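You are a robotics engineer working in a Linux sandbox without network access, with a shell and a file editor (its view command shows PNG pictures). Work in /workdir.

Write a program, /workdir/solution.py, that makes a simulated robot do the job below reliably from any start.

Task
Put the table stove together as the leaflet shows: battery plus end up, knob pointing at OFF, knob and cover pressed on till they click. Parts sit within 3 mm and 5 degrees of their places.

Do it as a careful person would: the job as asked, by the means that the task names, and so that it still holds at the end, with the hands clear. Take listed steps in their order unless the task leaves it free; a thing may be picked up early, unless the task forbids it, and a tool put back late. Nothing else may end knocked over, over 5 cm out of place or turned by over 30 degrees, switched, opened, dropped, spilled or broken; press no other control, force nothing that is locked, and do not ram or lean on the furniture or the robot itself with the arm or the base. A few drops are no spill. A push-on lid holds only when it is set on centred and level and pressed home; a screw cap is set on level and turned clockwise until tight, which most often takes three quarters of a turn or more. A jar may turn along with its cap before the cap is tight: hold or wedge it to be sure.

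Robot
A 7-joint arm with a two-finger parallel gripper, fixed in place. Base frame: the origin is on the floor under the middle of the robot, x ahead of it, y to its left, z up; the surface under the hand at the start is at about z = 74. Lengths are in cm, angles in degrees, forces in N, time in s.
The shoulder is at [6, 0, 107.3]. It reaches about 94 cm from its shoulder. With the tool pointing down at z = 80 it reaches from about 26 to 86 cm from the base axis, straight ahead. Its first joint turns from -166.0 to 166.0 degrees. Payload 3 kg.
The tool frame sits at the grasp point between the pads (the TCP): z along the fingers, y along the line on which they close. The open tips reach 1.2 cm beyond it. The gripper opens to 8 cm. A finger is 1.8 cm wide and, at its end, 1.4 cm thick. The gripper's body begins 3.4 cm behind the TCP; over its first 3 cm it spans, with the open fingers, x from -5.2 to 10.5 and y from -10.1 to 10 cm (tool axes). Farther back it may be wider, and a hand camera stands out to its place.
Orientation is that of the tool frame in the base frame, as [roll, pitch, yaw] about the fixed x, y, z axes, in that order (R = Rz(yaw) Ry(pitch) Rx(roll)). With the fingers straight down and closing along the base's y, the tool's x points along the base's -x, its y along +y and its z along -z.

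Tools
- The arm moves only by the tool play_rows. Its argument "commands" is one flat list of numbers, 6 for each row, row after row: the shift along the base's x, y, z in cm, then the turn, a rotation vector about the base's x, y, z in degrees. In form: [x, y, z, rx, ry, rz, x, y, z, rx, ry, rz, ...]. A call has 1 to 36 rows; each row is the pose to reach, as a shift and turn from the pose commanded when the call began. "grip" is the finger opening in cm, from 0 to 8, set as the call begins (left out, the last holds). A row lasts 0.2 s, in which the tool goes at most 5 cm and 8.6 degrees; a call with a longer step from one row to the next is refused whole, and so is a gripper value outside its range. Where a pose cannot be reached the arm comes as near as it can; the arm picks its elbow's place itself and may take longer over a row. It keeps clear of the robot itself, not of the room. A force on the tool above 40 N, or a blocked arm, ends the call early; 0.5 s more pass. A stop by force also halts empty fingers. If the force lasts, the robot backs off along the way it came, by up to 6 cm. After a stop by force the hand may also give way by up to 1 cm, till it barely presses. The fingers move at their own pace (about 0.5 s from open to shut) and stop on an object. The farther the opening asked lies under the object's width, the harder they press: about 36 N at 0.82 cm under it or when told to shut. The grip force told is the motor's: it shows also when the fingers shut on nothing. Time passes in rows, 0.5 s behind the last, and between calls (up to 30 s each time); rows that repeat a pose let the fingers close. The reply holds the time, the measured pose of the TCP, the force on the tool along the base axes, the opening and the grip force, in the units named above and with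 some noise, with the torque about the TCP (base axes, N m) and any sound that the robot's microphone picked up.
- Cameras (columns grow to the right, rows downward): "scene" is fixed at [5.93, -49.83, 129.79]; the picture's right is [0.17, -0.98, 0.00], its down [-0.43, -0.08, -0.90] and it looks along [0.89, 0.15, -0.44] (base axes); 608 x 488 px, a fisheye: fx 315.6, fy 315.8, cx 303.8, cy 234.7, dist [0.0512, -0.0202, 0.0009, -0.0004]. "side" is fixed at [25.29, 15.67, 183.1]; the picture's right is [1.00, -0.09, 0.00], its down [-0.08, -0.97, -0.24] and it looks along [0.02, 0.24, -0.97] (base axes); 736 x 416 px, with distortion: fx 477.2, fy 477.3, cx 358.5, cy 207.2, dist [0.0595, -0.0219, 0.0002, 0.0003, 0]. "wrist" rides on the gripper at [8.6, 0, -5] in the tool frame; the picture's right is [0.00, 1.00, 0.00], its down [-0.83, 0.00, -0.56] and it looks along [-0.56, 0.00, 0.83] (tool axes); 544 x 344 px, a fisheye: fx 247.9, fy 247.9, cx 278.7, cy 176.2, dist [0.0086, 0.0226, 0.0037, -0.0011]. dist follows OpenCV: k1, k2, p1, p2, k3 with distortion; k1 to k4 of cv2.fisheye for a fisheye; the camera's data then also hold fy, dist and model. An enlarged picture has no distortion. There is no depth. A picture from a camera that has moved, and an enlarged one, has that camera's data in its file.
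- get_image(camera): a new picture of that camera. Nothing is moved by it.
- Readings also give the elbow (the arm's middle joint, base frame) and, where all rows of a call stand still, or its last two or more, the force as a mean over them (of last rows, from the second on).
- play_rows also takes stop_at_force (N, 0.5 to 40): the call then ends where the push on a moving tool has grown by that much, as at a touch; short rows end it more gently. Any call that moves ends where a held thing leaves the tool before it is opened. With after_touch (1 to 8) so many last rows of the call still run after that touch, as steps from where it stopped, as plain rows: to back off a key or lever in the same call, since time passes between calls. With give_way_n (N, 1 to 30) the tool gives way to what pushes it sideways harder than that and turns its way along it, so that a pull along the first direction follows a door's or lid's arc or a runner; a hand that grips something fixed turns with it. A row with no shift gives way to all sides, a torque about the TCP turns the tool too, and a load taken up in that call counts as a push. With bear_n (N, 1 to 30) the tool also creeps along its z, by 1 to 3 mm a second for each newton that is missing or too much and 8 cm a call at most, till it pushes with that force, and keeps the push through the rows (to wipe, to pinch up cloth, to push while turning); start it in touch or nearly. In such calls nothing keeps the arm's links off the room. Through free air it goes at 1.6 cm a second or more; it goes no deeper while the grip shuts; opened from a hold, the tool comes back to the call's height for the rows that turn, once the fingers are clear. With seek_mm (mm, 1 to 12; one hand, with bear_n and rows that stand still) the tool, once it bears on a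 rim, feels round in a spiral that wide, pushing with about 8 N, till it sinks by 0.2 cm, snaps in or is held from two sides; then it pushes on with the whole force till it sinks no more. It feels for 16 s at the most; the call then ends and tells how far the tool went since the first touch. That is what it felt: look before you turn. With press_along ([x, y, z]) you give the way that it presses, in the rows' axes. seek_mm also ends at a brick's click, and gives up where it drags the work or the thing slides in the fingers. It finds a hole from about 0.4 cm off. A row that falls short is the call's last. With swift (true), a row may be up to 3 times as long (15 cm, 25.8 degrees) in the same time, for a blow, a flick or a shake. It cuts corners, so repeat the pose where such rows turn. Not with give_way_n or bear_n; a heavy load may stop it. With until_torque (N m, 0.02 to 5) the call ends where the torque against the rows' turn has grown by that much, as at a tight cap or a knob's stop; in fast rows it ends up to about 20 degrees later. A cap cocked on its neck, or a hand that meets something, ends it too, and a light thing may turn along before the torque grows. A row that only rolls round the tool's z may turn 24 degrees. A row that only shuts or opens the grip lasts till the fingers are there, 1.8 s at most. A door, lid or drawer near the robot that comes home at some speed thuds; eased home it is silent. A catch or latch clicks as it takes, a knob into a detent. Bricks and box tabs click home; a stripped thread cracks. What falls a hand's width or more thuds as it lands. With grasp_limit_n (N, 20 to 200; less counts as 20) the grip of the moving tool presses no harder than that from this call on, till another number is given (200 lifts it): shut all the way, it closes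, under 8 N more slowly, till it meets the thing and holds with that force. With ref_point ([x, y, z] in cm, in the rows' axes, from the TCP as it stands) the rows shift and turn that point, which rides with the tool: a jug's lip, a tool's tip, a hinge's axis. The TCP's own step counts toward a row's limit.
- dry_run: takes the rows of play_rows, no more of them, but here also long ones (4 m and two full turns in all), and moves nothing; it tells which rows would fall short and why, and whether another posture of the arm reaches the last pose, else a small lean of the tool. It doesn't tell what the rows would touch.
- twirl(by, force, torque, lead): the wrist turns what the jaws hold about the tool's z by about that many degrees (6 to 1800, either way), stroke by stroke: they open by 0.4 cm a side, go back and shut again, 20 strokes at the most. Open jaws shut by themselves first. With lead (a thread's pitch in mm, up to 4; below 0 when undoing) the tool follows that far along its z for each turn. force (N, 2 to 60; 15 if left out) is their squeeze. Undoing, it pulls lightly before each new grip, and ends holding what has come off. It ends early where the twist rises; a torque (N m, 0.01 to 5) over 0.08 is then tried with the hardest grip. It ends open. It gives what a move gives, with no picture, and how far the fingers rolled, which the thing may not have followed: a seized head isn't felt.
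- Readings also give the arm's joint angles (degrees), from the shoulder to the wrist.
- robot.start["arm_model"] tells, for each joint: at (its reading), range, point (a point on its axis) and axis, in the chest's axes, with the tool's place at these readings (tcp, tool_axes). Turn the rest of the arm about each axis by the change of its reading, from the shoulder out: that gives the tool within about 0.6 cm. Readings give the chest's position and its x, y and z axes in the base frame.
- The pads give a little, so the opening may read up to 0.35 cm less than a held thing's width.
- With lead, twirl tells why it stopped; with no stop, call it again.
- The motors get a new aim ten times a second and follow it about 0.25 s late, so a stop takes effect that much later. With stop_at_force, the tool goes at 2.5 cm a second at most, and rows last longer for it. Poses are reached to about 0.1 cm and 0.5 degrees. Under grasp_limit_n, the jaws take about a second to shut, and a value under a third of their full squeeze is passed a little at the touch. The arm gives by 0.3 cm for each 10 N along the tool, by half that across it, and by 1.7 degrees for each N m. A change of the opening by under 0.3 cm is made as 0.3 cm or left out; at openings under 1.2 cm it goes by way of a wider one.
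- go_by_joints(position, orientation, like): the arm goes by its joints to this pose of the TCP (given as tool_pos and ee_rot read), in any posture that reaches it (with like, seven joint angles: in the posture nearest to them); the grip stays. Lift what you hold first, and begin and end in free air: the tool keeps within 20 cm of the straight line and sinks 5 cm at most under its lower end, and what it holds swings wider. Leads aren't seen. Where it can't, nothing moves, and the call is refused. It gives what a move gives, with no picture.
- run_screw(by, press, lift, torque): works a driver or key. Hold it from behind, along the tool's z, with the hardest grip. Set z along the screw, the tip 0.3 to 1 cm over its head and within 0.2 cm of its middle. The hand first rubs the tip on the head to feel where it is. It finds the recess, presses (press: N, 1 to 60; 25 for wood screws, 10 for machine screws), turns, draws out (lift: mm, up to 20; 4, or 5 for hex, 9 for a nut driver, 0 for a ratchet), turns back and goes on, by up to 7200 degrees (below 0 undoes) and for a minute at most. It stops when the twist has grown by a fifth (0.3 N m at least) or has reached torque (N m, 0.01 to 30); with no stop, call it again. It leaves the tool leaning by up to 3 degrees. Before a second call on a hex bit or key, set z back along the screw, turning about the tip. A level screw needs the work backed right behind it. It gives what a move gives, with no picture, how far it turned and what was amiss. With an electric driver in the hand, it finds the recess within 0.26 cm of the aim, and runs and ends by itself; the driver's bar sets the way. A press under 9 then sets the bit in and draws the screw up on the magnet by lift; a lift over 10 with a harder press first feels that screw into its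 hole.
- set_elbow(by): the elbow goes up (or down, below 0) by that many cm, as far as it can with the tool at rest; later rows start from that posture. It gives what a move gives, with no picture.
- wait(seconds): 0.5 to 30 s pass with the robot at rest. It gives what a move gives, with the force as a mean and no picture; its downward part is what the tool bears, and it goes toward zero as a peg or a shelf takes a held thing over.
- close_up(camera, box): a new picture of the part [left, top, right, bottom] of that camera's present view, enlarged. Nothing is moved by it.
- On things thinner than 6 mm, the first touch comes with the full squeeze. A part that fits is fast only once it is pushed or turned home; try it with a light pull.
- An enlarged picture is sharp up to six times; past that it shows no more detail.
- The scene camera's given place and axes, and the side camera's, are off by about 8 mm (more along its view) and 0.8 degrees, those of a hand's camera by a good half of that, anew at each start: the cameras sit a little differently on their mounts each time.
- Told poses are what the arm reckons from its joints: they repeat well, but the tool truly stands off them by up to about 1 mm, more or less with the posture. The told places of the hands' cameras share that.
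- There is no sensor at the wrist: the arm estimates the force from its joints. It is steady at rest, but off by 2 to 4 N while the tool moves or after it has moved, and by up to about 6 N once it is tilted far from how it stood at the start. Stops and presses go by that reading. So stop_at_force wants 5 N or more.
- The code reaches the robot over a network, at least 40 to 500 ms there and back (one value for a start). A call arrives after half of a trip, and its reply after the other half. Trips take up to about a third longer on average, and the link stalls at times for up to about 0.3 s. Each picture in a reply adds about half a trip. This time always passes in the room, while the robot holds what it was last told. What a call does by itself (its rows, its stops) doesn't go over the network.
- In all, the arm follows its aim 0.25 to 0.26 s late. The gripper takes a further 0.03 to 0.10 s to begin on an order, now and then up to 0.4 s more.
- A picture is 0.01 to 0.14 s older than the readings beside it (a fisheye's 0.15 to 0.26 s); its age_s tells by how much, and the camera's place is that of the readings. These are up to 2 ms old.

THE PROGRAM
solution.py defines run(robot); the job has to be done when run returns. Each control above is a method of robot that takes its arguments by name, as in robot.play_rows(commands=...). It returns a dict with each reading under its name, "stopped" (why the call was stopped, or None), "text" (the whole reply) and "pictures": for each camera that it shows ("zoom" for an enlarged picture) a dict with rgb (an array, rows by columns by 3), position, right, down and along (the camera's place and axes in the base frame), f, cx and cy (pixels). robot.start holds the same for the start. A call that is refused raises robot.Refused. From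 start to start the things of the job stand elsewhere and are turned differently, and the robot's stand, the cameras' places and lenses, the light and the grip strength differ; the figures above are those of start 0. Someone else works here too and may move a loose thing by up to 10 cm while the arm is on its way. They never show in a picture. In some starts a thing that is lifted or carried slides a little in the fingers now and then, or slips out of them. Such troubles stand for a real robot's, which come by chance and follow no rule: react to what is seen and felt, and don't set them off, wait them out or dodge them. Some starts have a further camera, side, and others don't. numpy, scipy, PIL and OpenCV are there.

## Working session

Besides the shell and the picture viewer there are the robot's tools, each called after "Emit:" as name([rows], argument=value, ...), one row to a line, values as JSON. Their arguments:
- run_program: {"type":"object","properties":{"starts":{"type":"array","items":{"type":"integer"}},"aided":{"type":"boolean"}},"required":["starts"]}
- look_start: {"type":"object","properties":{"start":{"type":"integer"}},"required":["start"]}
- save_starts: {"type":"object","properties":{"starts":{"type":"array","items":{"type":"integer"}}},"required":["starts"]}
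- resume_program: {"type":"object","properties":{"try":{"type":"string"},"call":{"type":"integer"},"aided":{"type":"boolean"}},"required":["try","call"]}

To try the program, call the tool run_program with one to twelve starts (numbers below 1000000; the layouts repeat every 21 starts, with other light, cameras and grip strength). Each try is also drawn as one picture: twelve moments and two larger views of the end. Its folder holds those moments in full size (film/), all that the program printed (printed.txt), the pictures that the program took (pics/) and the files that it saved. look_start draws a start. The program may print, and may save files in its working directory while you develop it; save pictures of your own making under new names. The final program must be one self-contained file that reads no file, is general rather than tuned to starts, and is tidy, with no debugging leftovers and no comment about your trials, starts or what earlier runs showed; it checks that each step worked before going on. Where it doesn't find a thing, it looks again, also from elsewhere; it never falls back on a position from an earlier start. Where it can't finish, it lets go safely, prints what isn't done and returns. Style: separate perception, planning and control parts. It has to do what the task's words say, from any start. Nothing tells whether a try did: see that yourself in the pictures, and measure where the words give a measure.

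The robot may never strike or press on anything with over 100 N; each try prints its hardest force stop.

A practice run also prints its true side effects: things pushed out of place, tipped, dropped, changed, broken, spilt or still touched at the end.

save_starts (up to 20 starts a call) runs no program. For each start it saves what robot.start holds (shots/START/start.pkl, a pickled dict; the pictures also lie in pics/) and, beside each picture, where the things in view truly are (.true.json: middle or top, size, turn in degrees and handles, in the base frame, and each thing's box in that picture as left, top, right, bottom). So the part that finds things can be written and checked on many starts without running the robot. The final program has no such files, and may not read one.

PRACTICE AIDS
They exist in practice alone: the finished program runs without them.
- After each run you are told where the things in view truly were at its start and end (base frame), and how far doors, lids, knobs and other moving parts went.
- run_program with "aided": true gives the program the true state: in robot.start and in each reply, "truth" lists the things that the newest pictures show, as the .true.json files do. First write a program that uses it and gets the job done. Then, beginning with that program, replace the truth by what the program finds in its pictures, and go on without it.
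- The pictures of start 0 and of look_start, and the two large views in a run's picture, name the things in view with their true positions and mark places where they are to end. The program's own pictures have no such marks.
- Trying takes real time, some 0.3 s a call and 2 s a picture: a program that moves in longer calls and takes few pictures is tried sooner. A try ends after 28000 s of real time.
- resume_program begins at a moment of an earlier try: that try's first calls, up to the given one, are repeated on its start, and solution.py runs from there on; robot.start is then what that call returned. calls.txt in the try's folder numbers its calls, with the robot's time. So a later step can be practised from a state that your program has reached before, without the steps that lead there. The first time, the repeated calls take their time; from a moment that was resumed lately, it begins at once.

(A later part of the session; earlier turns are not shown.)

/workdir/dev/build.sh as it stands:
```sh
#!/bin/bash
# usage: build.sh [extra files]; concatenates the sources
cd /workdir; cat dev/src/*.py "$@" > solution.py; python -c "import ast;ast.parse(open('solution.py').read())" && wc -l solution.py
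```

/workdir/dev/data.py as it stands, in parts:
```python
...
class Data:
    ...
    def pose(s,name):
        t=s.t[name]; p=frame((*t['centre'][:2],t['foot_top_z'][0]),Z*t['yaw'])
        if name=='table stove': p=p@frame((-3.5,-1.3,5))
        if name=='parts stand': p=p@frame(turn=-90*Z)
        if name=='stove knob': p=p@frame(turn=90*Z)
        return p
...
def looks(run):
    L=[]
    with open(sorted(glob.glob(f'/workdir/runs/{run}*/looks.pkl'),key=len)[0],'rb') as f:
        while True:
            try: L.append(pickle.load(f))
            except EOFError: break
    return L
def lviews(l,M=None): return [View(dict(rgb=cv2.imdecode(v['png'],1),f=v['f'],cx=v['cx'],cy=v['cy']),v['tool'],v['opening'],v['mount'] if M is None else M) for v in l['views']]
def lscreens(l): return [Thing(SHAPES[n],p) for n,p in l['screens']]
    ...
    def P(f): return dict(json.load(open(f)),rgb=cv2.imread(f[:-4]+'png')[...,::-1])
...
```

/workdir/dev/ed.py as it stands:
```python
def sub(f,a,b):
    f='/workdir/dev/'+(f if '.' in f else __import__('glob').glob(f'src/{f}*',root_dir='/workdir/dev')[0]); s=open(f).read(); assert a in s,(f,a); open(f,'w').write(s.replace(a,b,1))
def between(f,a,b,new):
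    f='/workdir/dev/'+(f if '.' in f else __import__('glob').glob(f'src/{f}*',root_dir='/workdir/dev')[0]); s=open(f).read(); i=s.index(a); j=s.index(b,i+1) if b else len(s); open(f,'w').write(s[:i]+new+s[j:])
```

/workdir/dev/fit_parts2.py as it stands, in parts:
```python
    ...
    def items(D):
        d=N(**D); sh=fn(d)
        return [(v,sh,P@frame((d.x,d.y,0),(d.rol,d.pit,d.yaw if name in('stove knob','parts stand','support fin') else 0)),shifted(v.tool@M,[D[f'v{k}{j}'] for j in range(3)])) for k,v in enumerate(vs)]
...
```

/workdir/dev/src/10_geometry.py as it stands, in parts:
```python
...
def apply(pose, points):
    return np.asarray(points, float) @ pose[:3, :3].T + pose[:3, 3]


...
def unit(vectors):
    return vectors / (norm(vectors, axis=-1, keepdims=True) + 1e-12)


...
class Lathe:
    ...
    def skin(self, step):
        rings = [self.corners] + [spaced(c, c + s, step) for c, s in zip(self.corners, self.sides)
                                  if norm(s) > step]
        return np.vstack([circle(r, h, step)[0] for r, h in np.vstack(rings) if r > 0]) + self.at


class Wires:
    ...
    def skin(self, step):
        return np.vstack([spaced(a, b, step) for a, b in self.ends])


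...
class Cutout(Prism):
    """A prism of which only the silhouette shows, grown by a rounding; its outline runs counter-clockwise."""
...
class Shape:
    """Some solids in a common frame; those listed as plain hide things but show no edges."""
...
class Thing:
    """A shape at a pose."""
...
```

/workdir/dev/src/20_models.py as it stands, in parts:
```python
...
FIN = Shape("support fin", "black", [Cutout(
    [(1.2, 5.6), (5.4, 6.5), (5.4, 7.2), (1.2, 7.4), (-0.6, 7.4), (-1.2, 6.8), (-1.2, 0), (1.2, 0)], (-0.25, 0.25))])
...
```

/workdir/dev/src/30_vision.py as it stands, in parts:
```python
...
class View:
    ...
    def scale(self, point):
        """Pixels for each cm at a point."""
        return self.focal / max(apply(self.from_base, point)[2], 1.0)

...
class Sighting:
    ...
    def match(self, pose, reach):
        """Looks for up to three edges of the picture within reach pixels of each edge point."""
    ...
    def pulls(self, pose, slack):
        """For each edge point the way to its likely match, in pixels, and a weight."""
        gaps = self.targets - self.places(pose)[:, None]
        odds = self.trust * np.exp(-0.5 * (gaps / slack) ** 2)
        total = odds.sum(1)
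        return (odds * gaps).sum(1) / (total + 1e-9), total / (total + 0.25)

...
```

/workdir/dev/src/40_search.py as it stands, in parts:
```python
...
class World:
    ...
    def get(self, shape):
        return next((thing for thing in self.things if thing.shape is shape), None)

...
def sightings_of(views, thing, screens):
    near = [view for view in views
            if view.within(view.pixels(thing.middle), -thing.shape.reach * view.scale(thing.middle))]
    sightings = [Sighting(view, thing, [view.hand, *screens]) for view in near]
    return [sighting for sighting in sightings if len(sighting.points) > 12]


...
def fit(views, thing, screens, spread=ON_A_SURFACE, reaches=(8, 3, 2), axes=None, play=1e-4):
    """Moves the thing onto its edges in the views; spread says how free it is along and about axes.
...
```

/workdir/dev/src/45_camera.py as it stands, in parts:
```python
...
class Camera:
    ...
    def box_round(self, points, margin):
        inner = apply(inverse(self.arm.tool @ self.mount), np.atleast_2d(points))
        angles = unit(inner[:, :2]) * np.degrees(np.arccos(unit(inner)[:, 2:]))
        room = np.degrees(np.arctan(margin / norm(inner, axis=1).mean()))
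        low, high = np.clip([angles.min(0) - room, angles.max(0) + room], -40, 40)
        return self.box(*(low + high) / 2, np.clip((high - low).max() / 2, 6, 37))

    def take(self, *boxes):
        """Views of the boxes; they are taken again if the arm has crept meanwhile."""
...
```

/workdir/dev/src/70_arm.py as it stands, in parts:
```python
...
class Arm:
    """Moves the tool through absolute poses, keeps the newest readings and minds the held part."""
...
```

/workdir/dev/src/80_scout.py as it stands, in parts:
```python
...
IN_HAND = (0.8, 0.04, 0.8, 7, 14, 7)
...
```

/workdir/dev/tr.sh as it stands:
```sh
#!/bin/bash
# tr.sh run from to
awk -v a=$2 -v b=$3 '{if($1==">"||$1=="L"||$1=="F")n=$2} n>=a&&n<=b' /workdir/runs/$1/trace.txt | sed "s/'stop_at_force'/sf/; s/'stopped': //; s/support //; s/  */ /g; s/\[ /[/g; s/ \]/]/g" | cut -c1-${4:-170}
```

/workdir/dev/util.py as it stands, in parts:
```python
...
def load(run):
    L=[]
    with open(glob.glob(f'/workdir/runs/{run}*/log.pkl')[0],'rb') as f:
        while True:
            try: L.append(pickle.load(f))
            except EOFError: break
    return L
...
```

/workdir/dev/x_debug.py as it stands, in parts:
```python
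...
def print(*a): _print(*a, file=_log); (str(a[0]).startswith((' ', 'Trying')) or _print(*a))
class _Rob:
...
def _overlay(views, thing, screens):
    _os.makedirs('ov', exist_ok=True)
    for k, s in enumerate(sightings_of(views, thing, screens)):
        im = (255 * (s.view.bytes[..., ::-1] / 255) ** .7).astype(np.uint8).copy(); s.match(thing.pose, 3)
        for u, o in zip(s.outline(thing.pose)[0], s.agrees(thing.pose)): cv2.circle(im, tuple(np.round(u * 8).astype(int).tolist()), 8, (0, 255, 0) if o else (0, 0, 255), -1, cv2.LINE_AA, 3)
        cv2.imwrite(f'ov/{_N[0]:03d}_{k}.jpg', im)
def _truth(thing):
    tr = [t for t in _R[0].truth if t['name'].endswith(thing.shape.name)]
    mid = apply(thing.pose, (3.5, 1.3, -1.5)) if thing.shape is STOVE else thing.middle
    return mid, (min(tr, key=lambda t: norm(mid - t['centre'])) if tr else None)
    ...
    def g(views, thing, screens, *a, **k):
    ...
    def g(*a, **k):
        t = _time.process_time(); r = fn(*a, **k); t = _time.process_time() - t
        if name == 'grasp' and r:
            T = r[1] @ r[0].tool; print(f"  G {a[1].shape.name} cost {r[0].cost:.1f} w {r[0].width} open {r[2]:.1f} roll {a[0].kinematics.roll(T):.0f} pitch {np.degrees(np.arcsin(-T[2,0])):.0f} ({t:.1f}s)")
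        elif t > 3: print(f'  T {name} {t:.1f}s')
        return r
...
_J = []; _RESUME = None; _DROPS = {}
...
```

```bash
cd /workdir/dev; ./tr.sh 038_start52 460 900 130 | grep -v "^ L.*fit_base\|look_over" | grep -v "look_in_hand" | head -120
```

```text
 > 467 t=993 n=5 {sf: 10} [27. 39.52 90.01] F [-0.6 0. -0.7] w 6.5 38.0 
 > 473 t=1000 n=8 {sf: 8} [27.06 39.49 88.32] F [0.2 -0.4 0.1] w 6.5 38.2 
 > 479 t=1008 n=5 {sf: 8} [27.06 39.49 88.33] F [0.2 -0.4 0.1] w 6.5 38.6 
 > 480 t=1010 n=21 {sf: 7} [27.1 39.59 87.83] F [-0.4 -0.6 1.2] w 6.5 37.9 {'row 8: FORCE; LINE'}
 > 481 t=1012 n=19 {sf: 10} [27.09 39.64 87.79] F [-0.1 0.2 0.1] w 6.5 38.1 {'row 6: FORCE; LINE'}
 > 482 t=1014 n=4 [27.1 39.65 88.27] F [-0.4 -0.2 -1.6] w 6.5 38.0 
 > 483 t=1016 n=22 {sf: 8} [27.12 39.67 87.82] F [0.6 -0.7 0.9] w 6.5 37.7 {'row 7: FORCE; LINE'}
 > 484 t=1018 n=4 [27.06 39.38 88.26] F [0.2 0.3 -0.5] w 6.5 37.8 
 > 485 t=1020 n=22 {sf: 8} [27.11 39.38 87.85] F [-0.8 0.5 0.5] w 6.5 37.8 {'row 8: FORCE; LINE'}
 > 486 t=1022 n=4 [27.21 39.49 88.22] F [-0.3 0.8 -1.4] w 6.5 38.5 
 > 487 t=1024 n=22 {sf: 8} [27.25 39.53 87.81] F [-0.6 -0.4 1.7] w 6.5 38.1 {'row 8: FORCE; LINE'}
 > 488 t=1026 n=4 [26.93 39.51 88.3] F [-0.5 -0.7 -0.7] w 6.5 38.5 
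 > 489 t=1028 n=22 {sf: 8} [26.97 39.56 87.82] F [0. -0.8 1.3] w 6.5 38.3 {'row 8: FORCE; LINE'}
 > 490 t=1030 n=4 [27.05 39.81 88.25] F [0.1 -1. -0.8] w 6.5 37.7 
 > 491 t=1033 n=22 {sf: 8} [27.1 39.85 87.81] F [-1.2 -0.9 1.4] w 6.5 38.8 {'row 8: FORCE; LINE'}
 > 492 t=1034 n=5 [27.07 39.24 88.27] F [-1.9 -0.8 -1.5] w 6.5 37.9 
 > 493 t=1040 n=22 {sf: 8} [27.11 39.23 86.22] F [-0.5 0.2 0.4] w 6.5 37.8 {'row 22: FORCE; LINE'}
 > 494 t=1041 n=2 [27.11 39.23 86.24] F [-0.3 0.3 0.] w 6.5 38.3 
 > 495 t=1043 n=4 {'grip': 7.5} [27.11 39.23 86.24] F [-0.5 0.2 -0.2] w 7.49 0.0 
 > 496 t=1046 n=11 [27.5 39.23 94.2] F [-1.7 0. 0.4] w 7.49 0.0 
 > 497 t=1048 n=5 [27.5 39.22 94.2] F [-1.7 0. 0.4] w 7.49 0.1 
 > 498 t=1050 n=4 {'grip': 8} [27.5 39.23 94.2] F [-1.7 0. 0.3] w 8.02 0.1 
 > 499 t=1053 n=9 [25.93 38.9 95.89] F [0.7 1.1 -0.1] w 8.02 0.1 
 > 502 t=1059 n=18 [25.26 39.44 95.91] F [-1.3 0.8 -1.6] w 8.02 0.0 
 L 504 on_seats fin 0.18 [0.01 -0.03 0.07] [0.3 0.4 -0.8] err [-0.19 -2.5 3.6] yaw -163.0 tilt 106 13.5
 > 505 t=1067 n=18 [24.08 36.29 96.5] F [-1.2 0.4 -2.4] w 8.02 0.1 
 > 508 t=1074 n=19 [21.68 40.79 96.51] F [-1.2 0. 0.] w 8.02 0.1 
 L 510 check_knocks fin 0.77 [0.02 0. -0.13] [0.5 0.1 0.6] err [0.02 -0.07 0.02] yaw 90.0 tilt 0 0.8
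 L 510 on_seats fin 0.21 [0.02 0.01 -0.] [-0. 0.1 0.2] err [-0.41 -2.59 2.67] yaw -163.0 tilt 106 17.0
 L 510 on_seats fin 0.16 [0.03 -0.01 -0.01] [-0. 0.3 -0.2] err [-2.92 -3.52 4.01] yaw -163.0 tilt 106 13.0
 F 510 fin 62s 0.65 [26.3 43. 80.] 102; 0.65 [26.3 43. 80.1] 103; 0.65 [26.3 43. 80.] 103; 0.64 [26.3 43. 80.1] 104; {'name': 'sup
 > 511 t=1111 n=20 [24.86 42.97 92.04] F [0.1 0.2 -1.7] w 8.02 0.1 
 > 514 t=1118 n=21 [24.23 43.63 92.06] F [0.2 1. 0.] w 8.02 0.1 
 F 518 fin 13s 0.67 [26.2 43. 80.2] 106; 0.67 [26.2 43. 80.2] 106; 0.67 [26.2 43. 80.2] 106; 0.67 [26.2 43. 80.2] 106; {'name': 's
 G fin cost 5.8 w 6.6 open 8.0 roll -40 pitch -60 (29.2s)
 > 519 t=1157 n=22 [25.18 45.99 90.12] F [-0.3 -0.3 0.2] w 8.02 0.0 
 > 520 t=1159 n=6 [25.3 46.3 90.09] F [-1.4 0.9 0.1] w 8.02 0.0 
 > 521 t=1161 n=4 {'grip': 8.0} [25.31 46.3 90.09] F [-1.4 0.9 0.1] w 8.02 0.2 
 L 525 look_at fin 0.85 [-0.03 -0.07 -0.06] [-0. -0. 0.] err [-0.04 -0.03 -0.11] yaw -163.0 tilt 106 105.7
 > 526 t=1170 n=22 {sf: 8} [25.25 46.34 80.9] F [-0.2 0.9 -0.5] w 8.02 0.0 
 L 528 look_at fin 0.88 [0.02 0.07 0.03] [-0.1 -0. 0.1] err [-0.08 -0.09 -0.11] yaw -163.0 tilt 106 105.7
 > 529 t=1176 n=12 {sf: 5} [25.28 46.37 80.37] F [-1.1 0.7 -0.1] w 8.02 0.1 {'row 12: FORCE; LINE'}
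 > 530 t=1177 n=2 [25.28 46.38 80.38] F [-1.2 0.7 -0.3] w 8.02 0.0 
 > 531 t=1179 n=4 {'grip': 0} [25.24 46.36 80.42] F [-0.8 0.9 -0.3] w 6.5 40.0 
 > 532 t=1182 n=7 [25.24 46.34 82.24] F [0.2 0.2 0.] w 6.5 40.7 
 > 535 t=1191 n=22 {sf: 10} [27.05 38.38 89.74] F [-0.2 1.3 -0.6] w 6.5 40.0 J [34 -2 27 154 123 26 -147]
 > 536 t=1192 n=1 {sf: 10} [27.05 38.39 89.73] F [-0.2 1.3 -0.5] w 6.5 39.9 J [34 -2 27 154 123 26 -147]
 > 542 t=1200 n=8 {sf: 8} [27.05 38.42 88.06] F [-1.1 -0.6 -0.7] w 6.5 39.9 J [34 1 26 153 127 26 -152]
 > 548 t=1207 n=5 {sf: 8} [27.01 38.38 88.02] F [-1.8 -1.2 -1.3] w 6.5 39.7 J [34 1 26 153 128 26 -153]
 > 549 t=1212 n=21 {sf: 7} [27.04 38.39 86.03] F [-0.2 1.3 0.6] w 6.5 40.0 {'row 19: FORCE; LINE'} J [33 6 26 151 131 26 -159]
 > 550 t=1213 n=2 [27.04 38.39 86.03] F [-0.4 1.3 0.3] w 6.5 39.8 J [33 6 26 151 132 26 -159]
 > 551 t=1215 n=4 {'grip': 7.5} [27.04 38.39 86.03] F [-0.5 1.4 0.2] w 7.52 0.0 J [33 6 26 151 131 26 -159]
 > 552 t=1218 n=11 [26.84 38.39 94.04] F [0. 1. 0.] w 7.52 0.1 J [36 -11 27 156 114 25 -133]
 > 553 t=1222 n=14 [25.86 38.87 95.83] F [-0.8 0.1 -0.2] w 7.52 0.1 J [10 -7 53 140 7 55 -6]
 > 558 t=1227 n=0 {'by': 30} [25.86 38.87 95.83] F [-0.9 0.2 -0.2] w 7.52 0.0 {'out of reach, approached as far as the arm can': '
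 > 559 t=1232 n=18 [25.21 39.41 95.82] F [-1.4 0.1 -1.2] w 7.52 0.2 J [4 -13 57 144 28 49 57]
 L 561 on_seats fin 0.61 [-0.07 0.05 -0.02] [-0.5 -0.5 -0.2] err [-0.05 -0.01 -0.04] yaw 180.0 tilt 0 0.7
 G fin cost 0.4 w 6.6 open 8.0 roll -117 pitch -10 (0.4s)
 > 562 t=1236 n=0 {'by': 30} [25.23 39.39 95.81] F [-1.6 1.6 -0.1] w 7.52 0.0 {'out of reach, approached as far as the arm can': '
 > 563 t=1242 n=22 [53.59 26.74 89.87] F [-0.9 -0.2 -0.5] w 7.52 0.1 
 > 564 t=1246 n=16 [72.01 18.5 89.87] F [-1.1 -0.4 -0.3] w 7.52 0.0 
 > 565 t=1248 n=4 {'grip': 8.0} [72.01 18.5 89.87] F [-1.2 -0.5 -0.4] w 8.02 0.0 
 L 569 look_at fin 0.62 [-0. 0.04 0.] [-0.1 -0. 0.4] err [-0.01 -0.03 0.01] yaw 42.0 tilt 0 0.0
 > 570 t=1257 n=20 {sf: 8} [71.95 18.47 81.88] F [-0.1 0. -0.5] w 8.02 0.1 
 L 572 look_at fin 0.56 [0.08 0.02 0.01] [-0. -0. 0.1] err [0.03 -0.11 0.01] yaw 42.0 tilt 0 0.0
 > 573 t=1261 n=4 {'grip': 0} [71.94 18.47 81.89] F [-0.1 0.1 -0.5] w 6.54 40.3 
 > 574 t=1263 n=7 [71.98 18.45 83.65] F [-1.7 0.4 -2.2] w 6.54 39.8 
 > 577 t=1279 n=22 {sf: 10} [43.88 28.63 87.71] F [2.4 0.9 -1.] w 6.54 39.9 
 > 578 t=1285 n=10 {sf: 10} [34.48 32.09 89.6] F [-0.1 -0.3 -2.4] w 6.5 39.9 
 > 584 t=1292 n=7 {sf: 8} [34.41 32.12 88.3] F [-0.8 -1.4 -0.5] w 6.5 39.5 
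 > 590 t=1299 n=5 {sf: 8} [34.41 32.12 88.3] F [-0.8 -1.5 -0.6] w 6.5 39.6 
 > 591 t=1302 n=21 {sf: 7} [34.42 32.18 87.82] F [-0.5 -0.3 1.] w 6.5 39.3 {'row 7: FORCE; LINE'}
 > 592 t=1304 n=19 {sf: 10} [34.44 32.18 87.79] F [-1.1 -0.9 0.8] w 6.54 39.5 {'row 5: FORCE; LINE'}
 > 593 t=1305 n=4 [34.24 32.11 88.24] F [-1.5 -0.2 -0.1] w 6.5 38.9 J [22 4 25 145 7 41 41]
 > 594 t=1308 n=22 {sf: 8} [34.29 32.15 87.82] F [-1.3 0.3 1.7] w 6.54 39.4 {'row 8: FORCE; LINE'}
 > 595 t=1309 n=4 [34.56 32.14 88.26] F [-1.5 0.2 -0.2] w 6.54 39.3 
 > 596 t=1311 n=22 {sf: 8} [34.54 32.16 87.8] F [-1.3 0. 1.5] w 6.54 39.1 {'row 6: FORCE; LINE'}
 > 597 t=1313 n=4 [34.48 32.24 88.18] F [-0.5 0.2 0.] w 6.54 39.4 
 > 598 t=1316 n=22 {sf: 8} [34.46 32.26 87.81] F [-0.2 0. 1.1] w 6.54 39.1 {'row 7: FORCE; LINE'}
 > 599 t=1317 n=4 [34.4 31.94 88.25] F [-1.5 -0.3 0.2] w 6.54 39.2 
 > 600 t=1320 n=22 {sf: 8} [34.42 31.98 87.81] F [-1. 0.3 1.4] w 6.54 39.3 {'row 8: FORCE; LINE'}
 > 601 t=1321 n=4 [34.15 32.09 88.22] F [-0.2 0.2 -0.9] w 6.54 39.5 
 > 602 t=1323 n=22 {sf: 8} [34.14 32.1 87.8] F [-0.9 0.3 1.] w 6.54 38.6 {'row 7: FORCE; LINE'}
 > 603 t=1325 n=5 [34.66 32.11 88.24] F [-0.8 0.8 -0.5] w 6.54 39.5 
 > 604 t=1328 n=22 {sf: 8} [34.66 32.12 87.77] F [-0.6 0.1 0.5] w 6.54 39.5 {'row 7: FORCE; LINE'}
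 > 605 t=1329 n=4 [34.39 32.07 88.2] F [-0.7 0.2 -0.8] w 6.54 39.5 
 > 606 t=1332 n=22 {sf: 8} [34.44 32.07 87.77] F [-0.7 -0.5 0.6] w 6.54 39.3 {'row 8: FORCE; LINE'}
 > 607 t=1340 n=4 {'bear_n': 10, 'seek_mm': 3, 'press_along': [0, 0, -1]} [34.1 32.04 86.13] F [-0.5 -0.4 -0.2] w 6.54 39.3 {'row 
 > 608 t=1341 n=2 [34.1 32.04 86.13] F [-0.5 -0.3 -0.4] w 6.54 38.6 
 > 609 t=1343 n=4 {'grip': 7.54} [34.1 32.05 86.14] F [-0.5 -0.2 -0.3] w 7.52 0.1 
 > 610 t=1346 n=11 [34.13 32.42 94.12] F [0.5 -0.8 -0.1] w 7.52 0.1 
 > 611 t=1350 n=13 [34.4 30.31 95.94] F [-0.1 0.3 -0.7] w 7.52 0.1 
 > 614 t=1356 n=18 [35.13 30.61 95.94] F [0.2 0.8 -0.8] w 7.52 0.0 
 L 616 on_seats fin 0.14 [-0.02 0.02 0.06] [-0.1 0.1 0.4] err [-4.16 0.67 4.66] yaw -92.0 tilt 102 12.7
 > 617 t=1364 n=18 [33.24 26.68 97.27] F [-0.4 1.3 -0.4] w 7.52 0.0 
 > 620 t=1371 n=19 [38.46 26.54 97.21] F [-0.8 -0.2 -0.3] w 7.52 0.0 
 L 622 check_knocks fin 0.78 [0. 0. -0.01] [0.2 0.4 0.] err [-0. -0. -0.06] yaw 0.0 tilt 0 0.7
 L 622 check_knocks fin 0.79 [0. 0. -0.02] [-0.1 -0.3 -0.2] err [-0.07 0.03 0.02] yaw 180.0 tilt 0 1.0
 L 622 on_seats fin 0.12 [0.01 0.02 -0.] [-0.1 -0.1 0.5] err [-4.38 0.21 4.84] yaw -92.0 tilt 102 14.9
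 L 622 on_seats fin 0.14 [-0.06 0.01 0.02] [0.9 1. 0.9] err [-4.48 -3.47 1.39] yaw -92.0 tilt 102 12.3
 F 622 fin 21s 0.85 [38.9 31.3 79.2] 90; 0.77 [38.9 31.2 79.9] 101; 0.77 [38.9 31.2 79.8] 100; 0.77 [38.9 31.2 79.8] 100; {'name':
 > 623 t=1400 n=20 [39.7 29.51 91.4] F [-1.4 0.3 0.4] w 7.52 0.1 
 > 630 t=1411 n=21 [40.55 30.01 91.36] F [-0.9 -0.3 0.3] w 7.52 0.0 
 F 634 fin 10s 0.72 [38.9 31.1 79.9] 102; 0.69 [38.9 31.1 79.9] 102; 0.69 [38.9 31.1 79.9] 102; 0.69 [38.9 31.1 79.9] 102; {'name'
 G fin cost 5.9 w 2.4 open 5.3 roll -137 pitch 30 (94.9s)
 > 635 t=1448 n=11 [39.38 28.89 89.33] F [-0.4 0.6 0.2] w 7.52 0.0 
 > 636 t=1450 n=4 {'grip': 5.2666666666656} [39.37 28.89 89.33] F [-0.4 0.6 0.3] w 5.21 0.0 
 L 640 look_at fin 0.53 [0.06 0.01 -0.03] [0. -0. 0.1] err [0. -0.01 -0.05] yaw -92.0 tilt 102 102.4
 > 641 t=1460 n=20 {sf: 8} [39.41 28.77 81.45] F [-1.2 -1.1 0.1] w 5.21 0.2 
 L 643 look_at fin 0.52 [-0.23 -0.14 0.14] [0.5 -0. 0.9] err [-0.14 0.17 -0.05] yaw -92.0 tilt 102 102.4
 > 644 t=1463 n=4 {sf: 8} [39.26 28.93 81.44] F [-0.6 -1.3 0.] w 5.21 0.0 
 > 645 t=1467 n=12 {sf: 5} [39.27 28.95 80.82] F [-1.5 -0.2 2.5] w 5.21 0.1 
 > 646 t=1469 n=4 {'grip': 0} [39.2 28.95 80.74] F [-0.1 0.5 -1.6] w 2.32 40.1 
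 > 647 t=1471 n=7 [39.19 28.96 82.52] F [-1.3 -0.4 -2.] w 2.32 39.9 
 > 650 t=1480 n=22 {sf: 10} [48.98 24.76 84.1] F [0.2 0.3 -0.9] w 2.32 39.9 
 > 651 t=1489 n=22 {sf: 10} [63.93 30.2 82.24] F [-0.9 0.8 -1.2] w 2.32 39.8 
 > 665 t=1503 n=7 {sf: 8} [63.97 30.3 80.82] F [-0.6 0.8 -1.] w 2.32 39.3 
 > 671 t=1510 n=5 {sf: 8} [63.97 30.31 80.8] F [-0.4 0.8 -0.8] w 2.32 39.0 
 > 672 t=1513 n=9 {sf: 7} [63.96 30.37 79.62] F [-0.9 1.5 0.3] w 2.32 39.6 
 > 673 t=1514 n=2 [63.97 30.37 79.63] F [-1. 1.5 0.1] w 2.32 39.7 
```

```bash
cd /workdir/dev; ./tr.sh 038_start52 464 480 150 | grep "^ L"; cat > x_opt.py <<'E'
_RESUME = ('037_start52', 464, 2)
_play = Arm.play; _k = []
def play(s, poses, **o):
    if o.get('stop_at_force') == 7 and not _k: _k.append(0); _show(s)
    r = _play(s, poses, **o)
    if _k: _k.append(0); _show(s)
    if len(_k) > 5: raise SystemError
    return r
def _show(s):
    c = _J[0].scout.camera; p = s.world.held
    v, = c.take(c.box_round(p.skin(1.0), 1.2)); _overlay([v], p, []); cv2.imwrite(f'k{len(_k)}.png', v.bytes[..., ::-1]); print('  K', p.middle, _truth(p)[1], Rotation.from_matrix(s.tool[:3,:3]).as_euler('xyz', degrees=True))
Arm.play = play
E
./build.sh dev/x_debug.py dev/x_opt.py
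```

```text
 L 466 look_in_hand fin 0.06 [-0. -0. 0.] [-0. 0. 0.] err [-0.26 0.15 0.28] yaw 180.0 tilt 5 0.2
 L 466 look_in_hand fin 0.78 [-0.11 -0.45 0.47] [3.8 -2.3 -1.2] err [-0.05 0.15 -0.06] yaw 180.0 tilt 5 4.4
 L 470 fit_base stove 0.80 [0.01 -0.03 -0.03] [-0. 0. -0.1] err [0. -0.01 -0.01] yaw -45.0 tilt 0 0.0
 L 472 look_in_hand fin 0.80 [0. -0.01 0.] [0. 0. -0.] err [-0.1 0.14 -0.01] yaw 179.0 tilt 2 0.3
 L 472 look_in_hand fin 0.88 [0.19 -0.05 0.06] [0.5 2.2 0.7] err [-0.09 0.08 -0.05] yaw 179.0 tilt 2 2.3
 L 476 fit_base stove 0.81 [-0. 0. 0.01] [-0. 0. 0.] err [0. -0.01 -0.03] yaw -45.0 tilt 0 0.0
 L 478 look_in_hand fin 0.75 [-0. -0.01 0.] [0.1 0. 0.] err [-0.04 0.11 -0.09] yaw 179.0 tilt 2 0.4
 L 478 look_in_hand fin 0.76 [-0.03 -0. -0.] [0.1 -0.2 0.2] err [-0.04 0.12 -0.09] yaw 179.0 tilt 2 0.5
2541 solution.py
```

Emit:
resume_program(try="037_start52", call=464, aided=true)

```text
start 52: the program crashed; ended at 1040 s after 43 calls; force stops 0; side effects: pan fin is still touched; picture: runs/039_start52/film.png
truly, at the start (base frame, cm): table stove middle [38.0, 38.0, 77.5], turned -45.0 degrees; igniter middle [40.1, 14.5, 76.2], turned 56.0 degrees; flame probe middle [47.4, 19.1, 76.4], turned -148.0 degrees; burner head middle [11.9, 43.7, 76.3], turned 78.0 degrees; flame ring middle [18.0, 50.9, 74.7], turned 109.0 degrees; centre cap middle [58.6, 23.7, 76.2], turned 22.0 degrees; drip pan middle [20.1, 71.1, 75.0], turned 129.0 degrees; support fin middle [61.9, 29.6, 78.7], turned 42.0 degrees; support fin middle [65.3, 25.9, 78.7], turned 42.0 degrees; support fin middle [68.6, 22.2, 78.7], turned 42.0 degrees; support fin middle [72.0, 18.5, 78.7], turned 42.0 degrees; battery middle [25.8, 58.5, 77.1], turned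 117.0 degrees; battery cover middle [61.0, 7.8, 75.4], turned 46.0 degrees; stove knob middle [34.9, 16.9, 75.4], turned 102.0 degrees
truly, at the end (base frame, cm): table stove middle [38.0, 38.0, 77.5], turned -45.0 degrees; igniter middle [35.7, 43.2, 81.6], turned 146.0 degrees; flame probe middle [38.2, 40.7, 81.8], turned 92.0 degrees; burner head middle [34.7, 39.5, 81.7], turned 3.0 degrees; flame ring middle [34.6, 39.5, 83.4], turned 19.0 degrees; centre cap middle [34.7, 39.6, 84.0], turned 81.0 degrees; drip pan middle [34.7, 39.6, 80.0], turned 84.0 degrees; support fin middle [42.1, 39.6, 82.7], turned 0.0 degrees; support fin middle [34.6, 47.1, 82.7], turned 90.0 degrees; support fin middle [27.1, 39.1, 84.7], turned 179.0 degrees; support fin middle [72.0, 18.5, 78.7], turned 42.0 degrees; battery middle [25.8, 58.5, 77.1], turned 117.0 degrees; battery cover middle [61.0, 7.8, 75.4], turned 46.0 degrees; stove knob middle [34.9, 16.9, 75.4], turned 102.0 degrees; leaflet middle [62.1, 59.7, 87.3], turned -44.0 degrees; parts stand middle [65.0, 22.2, 75.2], turned -48.0 degrees
Traceback (most recent call last):
  File "solution.py", line 2529, in run
    t = _time.time(); _run(_R[0]); _verdict(); print(f'real {_time.time() - t:.0f}s cpu {_time.process_time():.0f}s')
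                      ~~~~^^^^^^^
  File "solution.py", line 2413, in run
    job.assemble()
    ~~~~~~~~~~~~^^
  File "solution.py", line 2510, in assemble
    if step not in j.fitted and (not c(step, next(t for t in w.without(*j.fitted.values()) if t.shape is step.shape)) or step is STEPS[-1]): j.review()
                                     ~^^^^^^^^^^^^^^^^^^^^^^^^^^^^^^^^^^^^^^^^^^^^^^^^^^^^^^^^^^^^^^^^^^^^^^^^^^^^^^^
  File "solution.py", line 2374, in complete
    self.put(part, step)
    ~~~~~~~~^^^^^^^^^^^^
  File "solution.py", line 2311, in put
    self.insert(part, landing)
    ~~~~~~~~~~~^^^^^^^^^^^^^^^
  File "solution.py", line 2295, in insert
    if not self.sink(gap, landing):
           ~~~~~~~~~^^^^^^^^^^^^^^
  File "solution.py", line 2267, in sink
    arm.follow(way, 0.5, rest=2)
    ~~~~~~~~~~^^^^^^^^^^^^^^^^^^
  File "solution.py", line 1782, in follow
    stopped = self.play(rows[first:first + 22], **options)
  File "solution.py", line 2536, in play
    if len(_k) > 5: raise SystemError
                    ^^^^^^^^^^^^^^^^^
SystemError
```

```bash
cd /workdir/runs/039_start52; grep -A40 "  K" trace.txt | cut -c1-330 | sed "s/'name': 'support fin', //; s/'size.*'yaw'/yaw/" | head -14; python - <<'E'
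import cv2,numpy as np
I=[cv2.imread(f'k{i}.png') for i in range(1,7)]
I=[(255*(i/255)**.55).astype('uint8') for i in I]
cv2.imwrite('/workdir/tmp/m.jpg',np.vstack([np.hstack(I[:3]),np.hstack(I[3:])]))
E
```

```text
  K [27.05 39.46 84.69] {'centre': [27.1, 39.3, 84.7], yaw: 179.0, 'tilt': 2, 'foot_top_z': [81.0, 88.5]} [177.2  -2.2 -91.1]
 > 482 t=1012 n=22 {'stop_at_force': 7} [27.09 39.49 87.85] F [0.  0.8 1.6] w 6.5 37.4 {'stopped': 'row 8: FORCE; LINE'}
  K [27.06 39.52 84.23] {'centre': [27.1, 39.4, 84.3], yaw: 179.0, 'tilt': 3, 'foot_top_z': [80.6, 88.0]} [177.1  -2.2 -91.1]
 > 485 t=1016 n=19 {'stop_at_force': 10} [27.11 39.6  87.83] F [-0.3  0.7  1. ] w 6.5 37.5 {'stopped': 'row 6: FORCE; LINE'}
  K [27.06 39.49 84.21] {'centre': [27.1, 39.3, 84.3], yaw: 179.0, 'tilt': 4, 'foot_top_z': [80.6, 88.0]} [177.1  -2.6 -91.1]
 > 492 t=1024 n=4  [27.1  39.6  88.32] F [-1.5  0.4 -1. ] w 6.5 37.6 
  K [27.08 39.6  84.7 ] {'centre': [27.1, 39.4, 84.8], yaw: 179.0, 'tilt': 4, 'foot_top_z': [81.0, 88.5]} [177.1  -2.6 -91.1]
 > 495 t=1028 n=22 {'stop_at_force': 8} [27.13 39.67 87.81] F [-0.8  0.6 -0.3] w 6.5 37.9 {'stopped': 'row 8: FORCE; LINE'}
  K [27.02 39.65 84.22] {'centre': [27.1, 39.4, 84.3], yaw: 179.0, 'tilt': 5, 'foot_top_z': [80.6, 88.0]} [177.2  -2.2 -91. ]
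 > 504 t=1038 n=4  [27.1  39.32 88.27] F [-1.2  0.3 -2.7] w 6.5 37.7 
  K [27.08 39.35 84.65] {'centre': [27.1, 39.1, 84.7], yaw: 179.0, 'tilt': 5, 'foot_top_z': [81.0, 88.5]} [177.2  -2.2 -91. ]
```

View /workdir/tmp/m.jpg

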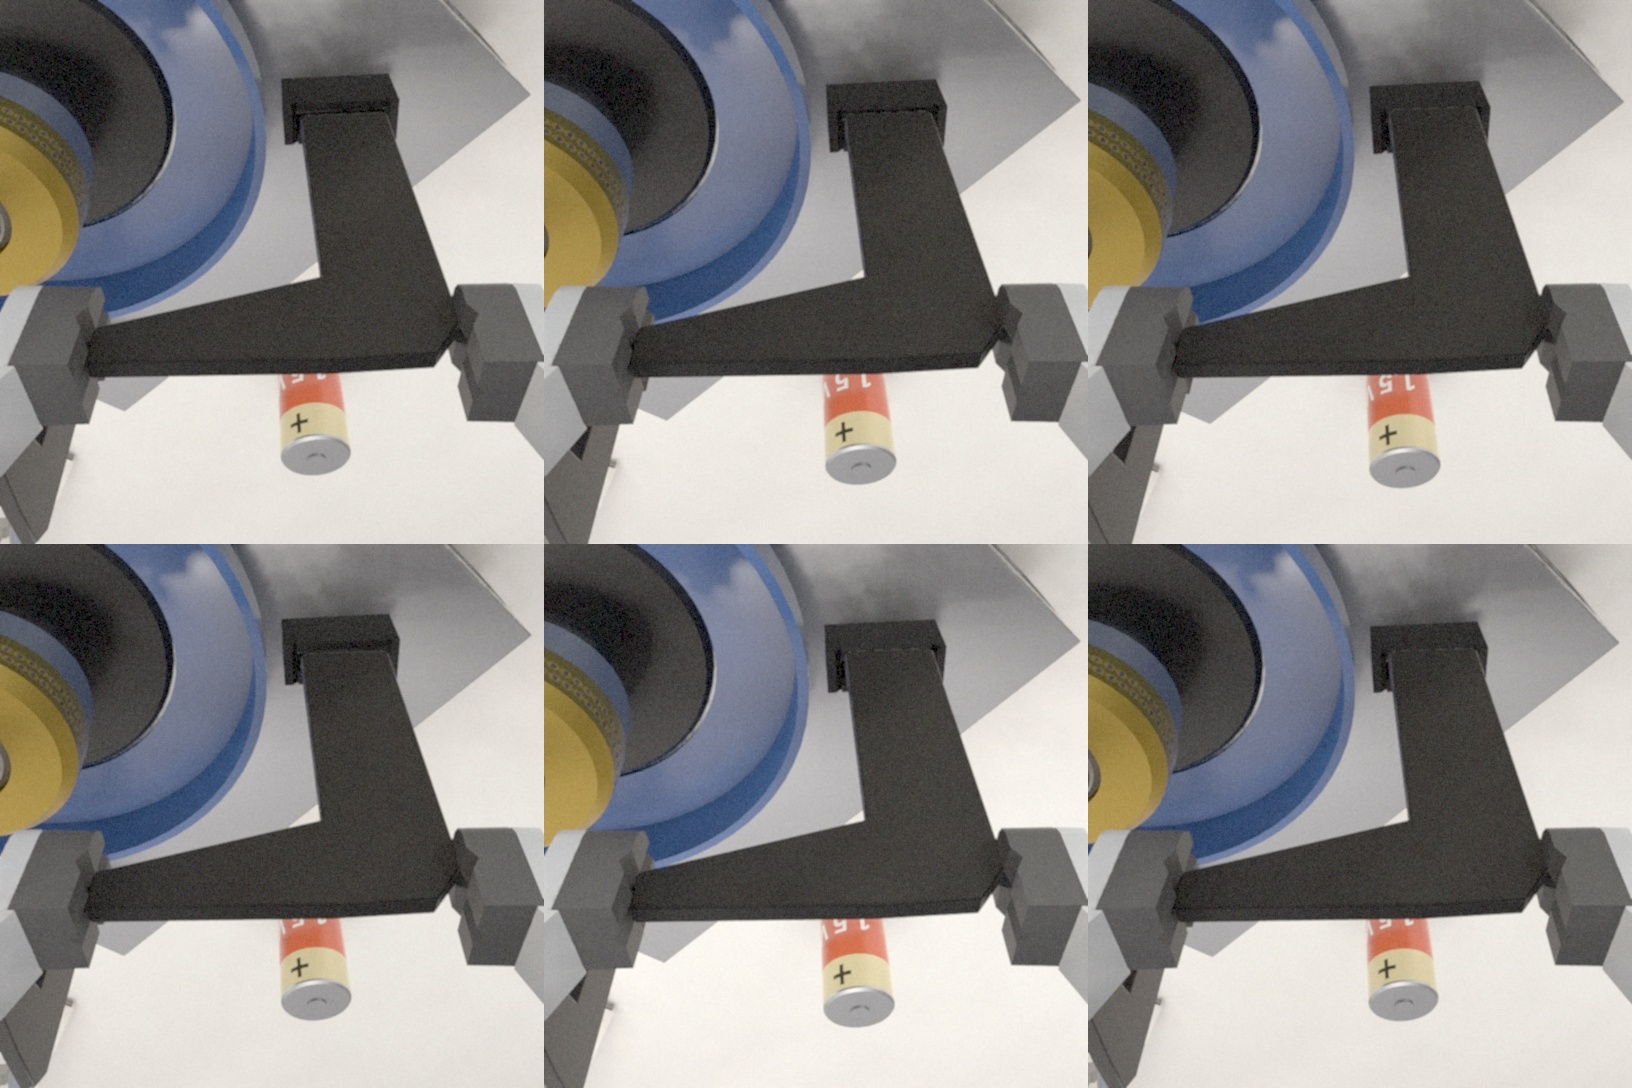

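```bash
cd /workdir/dev; cat > t14.py <<'E'
from data import *
np.set_printoptions(precision=2,suppress=True,linewidth=200)
A=[]
for d in sorted(glob.glob('/workdir/runs/03[457]_start*')):
    run=os.path.basename(d)
    if not os.path.exists(d+'/looks.pkl'): continue
    o=[]; se=None; last=None; keep=[]
    for l in looks(run):
        if l.get('who')=='fit_base' and l['name']=='stove' and l['truth']: se=apply(l['after'],(3.5,1.3,-1.5))-l['truth']['centre']; sn=l['n']
        if l['name'].endswith('fin') and l.get('who')=='look_in_hand' and l['fn']=='fit':
            keep.append(dict(l,run=run,se=se if l['n']-sn<7 else None))
            if l['n']-sn<7:
                e=Thing(FIN,l['after']).middle-l['truth']['centre']-se; T=l['views'][0]['tool']; x=unit(T[:3,0]*(1,1,0)); o.append([e@x,e@T[:3,1],e[2],l['truth']['tilt'],l['r']])
    A+=keep
    if o: o=np.array(o); o=o[o[:,4]>.5]; print(run,len(o),o.mean(0),o.std(0))
pickle.dump(A,open('/workdir/tmp/fins.pkl','wb'))
E
python t14.py; grep -n "class Cutout" -A32 src/10*.py
```

```text
034_start42 8 [-0.05 -0.04 -0.05  0.    0.8 ] [0.05 0.04 0.05 0.   0.06]
034_start45 8 [-0.07  0.01 -0.05  0.    0.81] [0.04 0.04 0.04 0.   0.04]
034_start47 8 [-0.09  0.01 -0.05  0.    0.8 ] [0.02 0.05 0.03 0.   0.05]
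034_start60 8 [-0.11 -0.03 -0.07  0.12  0.82] [0.03 0.05 0.02 0.33 0.03]
034_start61 8 [-0.04  0.   -0.03  0.25  0.77] [0.08 0.07 0.06 0.43 0.09]
034_start62 8 [-0.04  0.02 -0.03  0.    0.76] [0.03 0.04 0.03 0.   0.05]
035_start43 7 [-0.13  0.02 -0.09  0.43  0.81] [0.03 0.06 0.03 0.49 0.04]
035_start44 8 [-0.03 -0.01 -0.04  0.    0.79] [0.05 0.06 0.03 0.   0.07]
035_start46 8 [-0.13 -0.02 -0.06  0.75  0.76] [0.05 0.05 0.07 0.66 0.06]
035_start48 8 [-0.09 -0.03 -0.05  0.    0.78] [0.05 0.05 0.04 0.   0.07]
035_start49 7 [-0.06 -0.01 -0.03  0.    0.67] [0.05 0.04 0.05 0.   0.05]
035_start50 10 [-0.12 -0.04 -0.05  1.    0.77] [0.07 0.04 0.07 0.89 0.06]
035_start51 2 [-0.04  0.02 -0.01  0.    0.84] [0.04 0.03 0.   0.   0.04]
037_start52 20 [-0.09 -0.01 -0.06  0.65  0.78] [0.06 0.06 0.06 0.65 0.05]
037_start53 8 [-0.1  -0.03 -0.07  0.    0.78] [0.03 0.05 0.04 0.   0.05]
037_start54 8 [-0.06  0.   -0.06  0.    0.82] [0.04 0.05 0.02 0.   0.04]
037_start55 13 [ 0.02 -0.03 -0.07  2.92  0.71] [0.12 0.07 0.03 3.69 0.08]
037_start56 8 [-0.06  0.02 -0.03  0.    0.74] [0.03 0.03 0.04 0.   0.06]
037_start57 8 [-0.16 -0.01 -0.1   0.38  0.81] [0.03 0.03 0.02 0.48 0.05]
197:class Cutout(Prism):
198-    """A prism of which only the silhouette shows, grown by a rounding; its outline runs counter-clockwise."""
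199-
200-    def __init__(self, outline, depth, rounding=0.0):
201-        super().__init__(outline, depth)
202-        self.rounding = rounding
203-
204-    def edges(self, eye, step):
205-        """As seen from eye, the tangents have the solid on their left."""
206-        front, back = np.arange(len(self.corners)).reshape(2, -1)
207-        borders = set()
208-        for face in [front, back[::-1], *zip(front, back, np.roll(back, -1), np.roll(front, -1))]:
209-            corners = self.corners[list(face)]
210-            if np.cross(corners, np.roll(corners, -1, 0)).sum(0) @ (eye - corners[0]) > 0:
211-                borders.update(zip(face, np.roll(face, -1)))
212-        rim = sorted(line for line in borders if line[::-1] not in borders)
213-        points, tangents = Wires(self.corners[np.array(rim)]).edges(eye, step)
214-        return points + self.rounding * unit(np.cross(tangents, eye - points)), tangents
215-
216-
217-def rectangle(x, z):
218-    return [(x[0], z[0]), (x[1], z[0]), (x[1], z[1]), (x[0], z[1])]
219-
220-
221-def block(x, y, z, pose=np.eye(4)):
222-    return Prism(rectangle(x, z), y, pose)
223-
224-
225-class Shape:
226-    """Some solids in a common frame; those listed as plain hide things but show no edges."""
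227-
228-    def __init__(self, name, colour, solids, plain=()):
229-        self.name, self.colour = name, colour
```

```bash
cd /workdir/dev; cat > t15.py <<'E'
from data import *
np.set_printoptions(precision=3,suppress=True,linewidth=200)
A=pickle.load(open('/workdir/tmp/fins.pkl','rb'))
O=[(1.2, 5.6), (5.4, 6.5), (5.4, 7.2), (1.2, 7.4), (-0.6, 7.4), (-1.2, 6.8), (-1.2, 0), (1.2, 0)]
for a in sys.argv[1:]:
    half,rnd,foot=map(float,a.split(','))
    F=Shape("fin","black",[Cutout([(x,z or foot) for x,z in O],(-half,half),rnd)]); o=[]; E={}
    for l in A:
        if l['r']<.6 or l['truth']['tilt']>0: continue
        V=lviews(l); S=lscreens(l); T=V[0].tool; t=Thing(F,l['after'])
        for _ in range(2): r=fit(V,t,S,np.multiply(IN_HAND,.3),(4,2),T)
        x=unit(T[:3,0]*(1,1,0))
        if l['se'] is not None:
            e=Thing(FIN,t.pose).middle-l['truth']['centre']-l['se']; o.append([e@x,e@T[:3,1],e[2],np.degrees(t.pose[:3,2]@x),r])
        else:
            s=sightings_of(V,t,S)[0]; s.match(t.pose,3); g,w=s.pulls(t.pose,1.2); g=g/np.array([V[0].scale(p) for p in apply(t.pose,s.points)]); P=s.points
            for n,m in dict(foot=P[:,2]<.1,outlow=(P[:,0]<-1.1)&(P[:,2]>.2)&(P[:,2]<3),outhi=(P[:,0]<-1.1)&(P[:,2]>3),inlow=(abs(P[:,0]-1.2)<.05)&(P[:,2]>.2)&(P[:,2]<3),inhi=(abs(P[:,0]-1.2)<.05)&(P[:,2]>3)&(P[:,2]<5.5),under=(P[:,0]>1.4)&(P[:,2]<6.5),top=P[:,2]>7.15).items():
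                if w[m].sum()>3: E.setdefault(n,[]).append(np.average(g[m],weights=w[m]))
    o=np.array(o); print(a,len(o),o.mean(0),o.std(0),*(f'{k} {np.mean(v):.3f}±{np.std(v):.3f}' for k,v in E.items()),flush=True)
E
python t15.py .25,0,0 .25,-.01,0 & python t15.py .23,0,0 .23,-.005,0.02; wait
```

```text
.25,0,0 123 [-0.111 -0.01  -0.074  0.013  0.797] [0.05  0.058 0.042 0.544 0.06 ] foot 0.002±0.003 outlow 0.003±0.005 outhi -0.005±0.003 inlow 0.003±0.008 inhi 0.016±0.020 under 0.005±0.002 top 0.001±0.003
.23,0,0 123 [-0.047 -0.008 -0.027  0.116  0.815] [0.045 0.052 0.033 0.419 0.06 ] foot 0.002±0.004 outlow 0.003±0.003 outhi -0.001±0.002 inlow 0.008±0.008 inhi 0.017±0.019 under 0.002±0.002 top 0.001±0.002
.25,-.01,0 123 [-0.024 -0.01  -0.004  0.202  0.787] [0.065 0.052 0.044 0.583 0.079] foot -0.000±0.004 outlow -0.000±0.001 outhi -0.001±0.002 under 0.001±0.002 top 0.005±0.009
.23,-.005,0.02 123 [-0.011 -0.006 -0.007  0.045  0.813] [0.045 0.049 0.034 0.441 0.066] foot -0.000±0.002 outlow 0.001±0.001 outhi -0.002±0.001 under 0.002±0.001 top 0.002±0.002
```

```bash
cd /workdir/dev; python - <<'E'
from ed import *
sub('t15.py','''    half,rnd,foot=map(float,a.split(','))
    F=Shape("fin","black",[Cutout([(x,z or foot) for x,z in O],(-half,half),rnd)])''','''    k,rnd,foot=map(float,a.split(','))
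    OO=[(1.2-k, 5.6+k*.8), (5.4-k, 6.5+k*.8), (5.4-k, 7.2-k), (1.2, 7.4-k), (-0.6+.4*k, 7.4-k), (-1.2+k, 6.8-.4*k), (-1.2+k, k+foot), (1.2-k, k+foot)]
    F=Shape("fin","black",[Cutout(OO,(k-.25,.25-k),k+rnd)])''')
E
python t15.py .05,0,0 .06,-.003,0 .12,0,0 & python t15.py .08,0,0 .08,-.003,0 .04,-.004,0; wait
```

```text
.05,0,0 123 [ 0.003 -0.006  0.007  0.171  0.834] [0.045 0.047 0.034 0.3   0.059] foot 0.003±0.003 outlow 0.002±0.002 outhi 0.000±0.002 inlow 0.009±0.008 inhi 0.018±0.019 under 0.000±0.001 top 0.000±0.002
.08,0,0 123 [ 0.064 -0.004  0.038 -0.147  0.832] [0.047 0.044 0.034 0.456 0.06 ] foot 0.005±0.003 outlow 0.001±0.003 outhi 0.001±0.001 inlow 0.009±0.008 inhi 0.017±0.019 under -0.005±0.002 top -0.003±0.002
.06,-.003,0 123 [ 0.043 -0.005  0.028 -0.019  0.839] [0.045 0.045 0.033 0.338 0.055] foot 0.004±0.003 outlow 0.001±0.003 outhi 0.001±0.002 inlow 0.008±0.008 inhi 0.017±0.019 under -0.003±0.001 top -0.001±0.001
.08,-.003,0 123 [ 0.09  -0.004  0.052 -0.244  0.822] [0.05  0.043 0.034 0.608 0.063] foot 0.006±0.003 outlow 0.000±0.003 outhi 0.001±0.001 inlow 0.008±0.007 inhi 0.016±0.018 under -0.006±0.003 top -0.004±0.003
.12,0,0 123 [ 0.178 -0.002  0.102 -0.545  0.801] [0.072 0.044 0.04  1.182 0.066] foot 0.002±0.004 outlow -0.000±0.005 outhi 0.003±0.003 inlow 0.008±0.006 inhi 0.014±0.017 under -0.011±0.008 top -0.007±0.006
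.04,-.004,0 123 [ 0.01  -0.006  0.011  0.145  0.831] [0.045 0.047 0.032 0.294 0.057] foot 0.004±0.003 outlow 0.001±0.002 outhi 0.001±0.002 inlow 0.007±0.008 inhi 0.016±0.019 under 0.001±0.001 top 0.000±0.002
```

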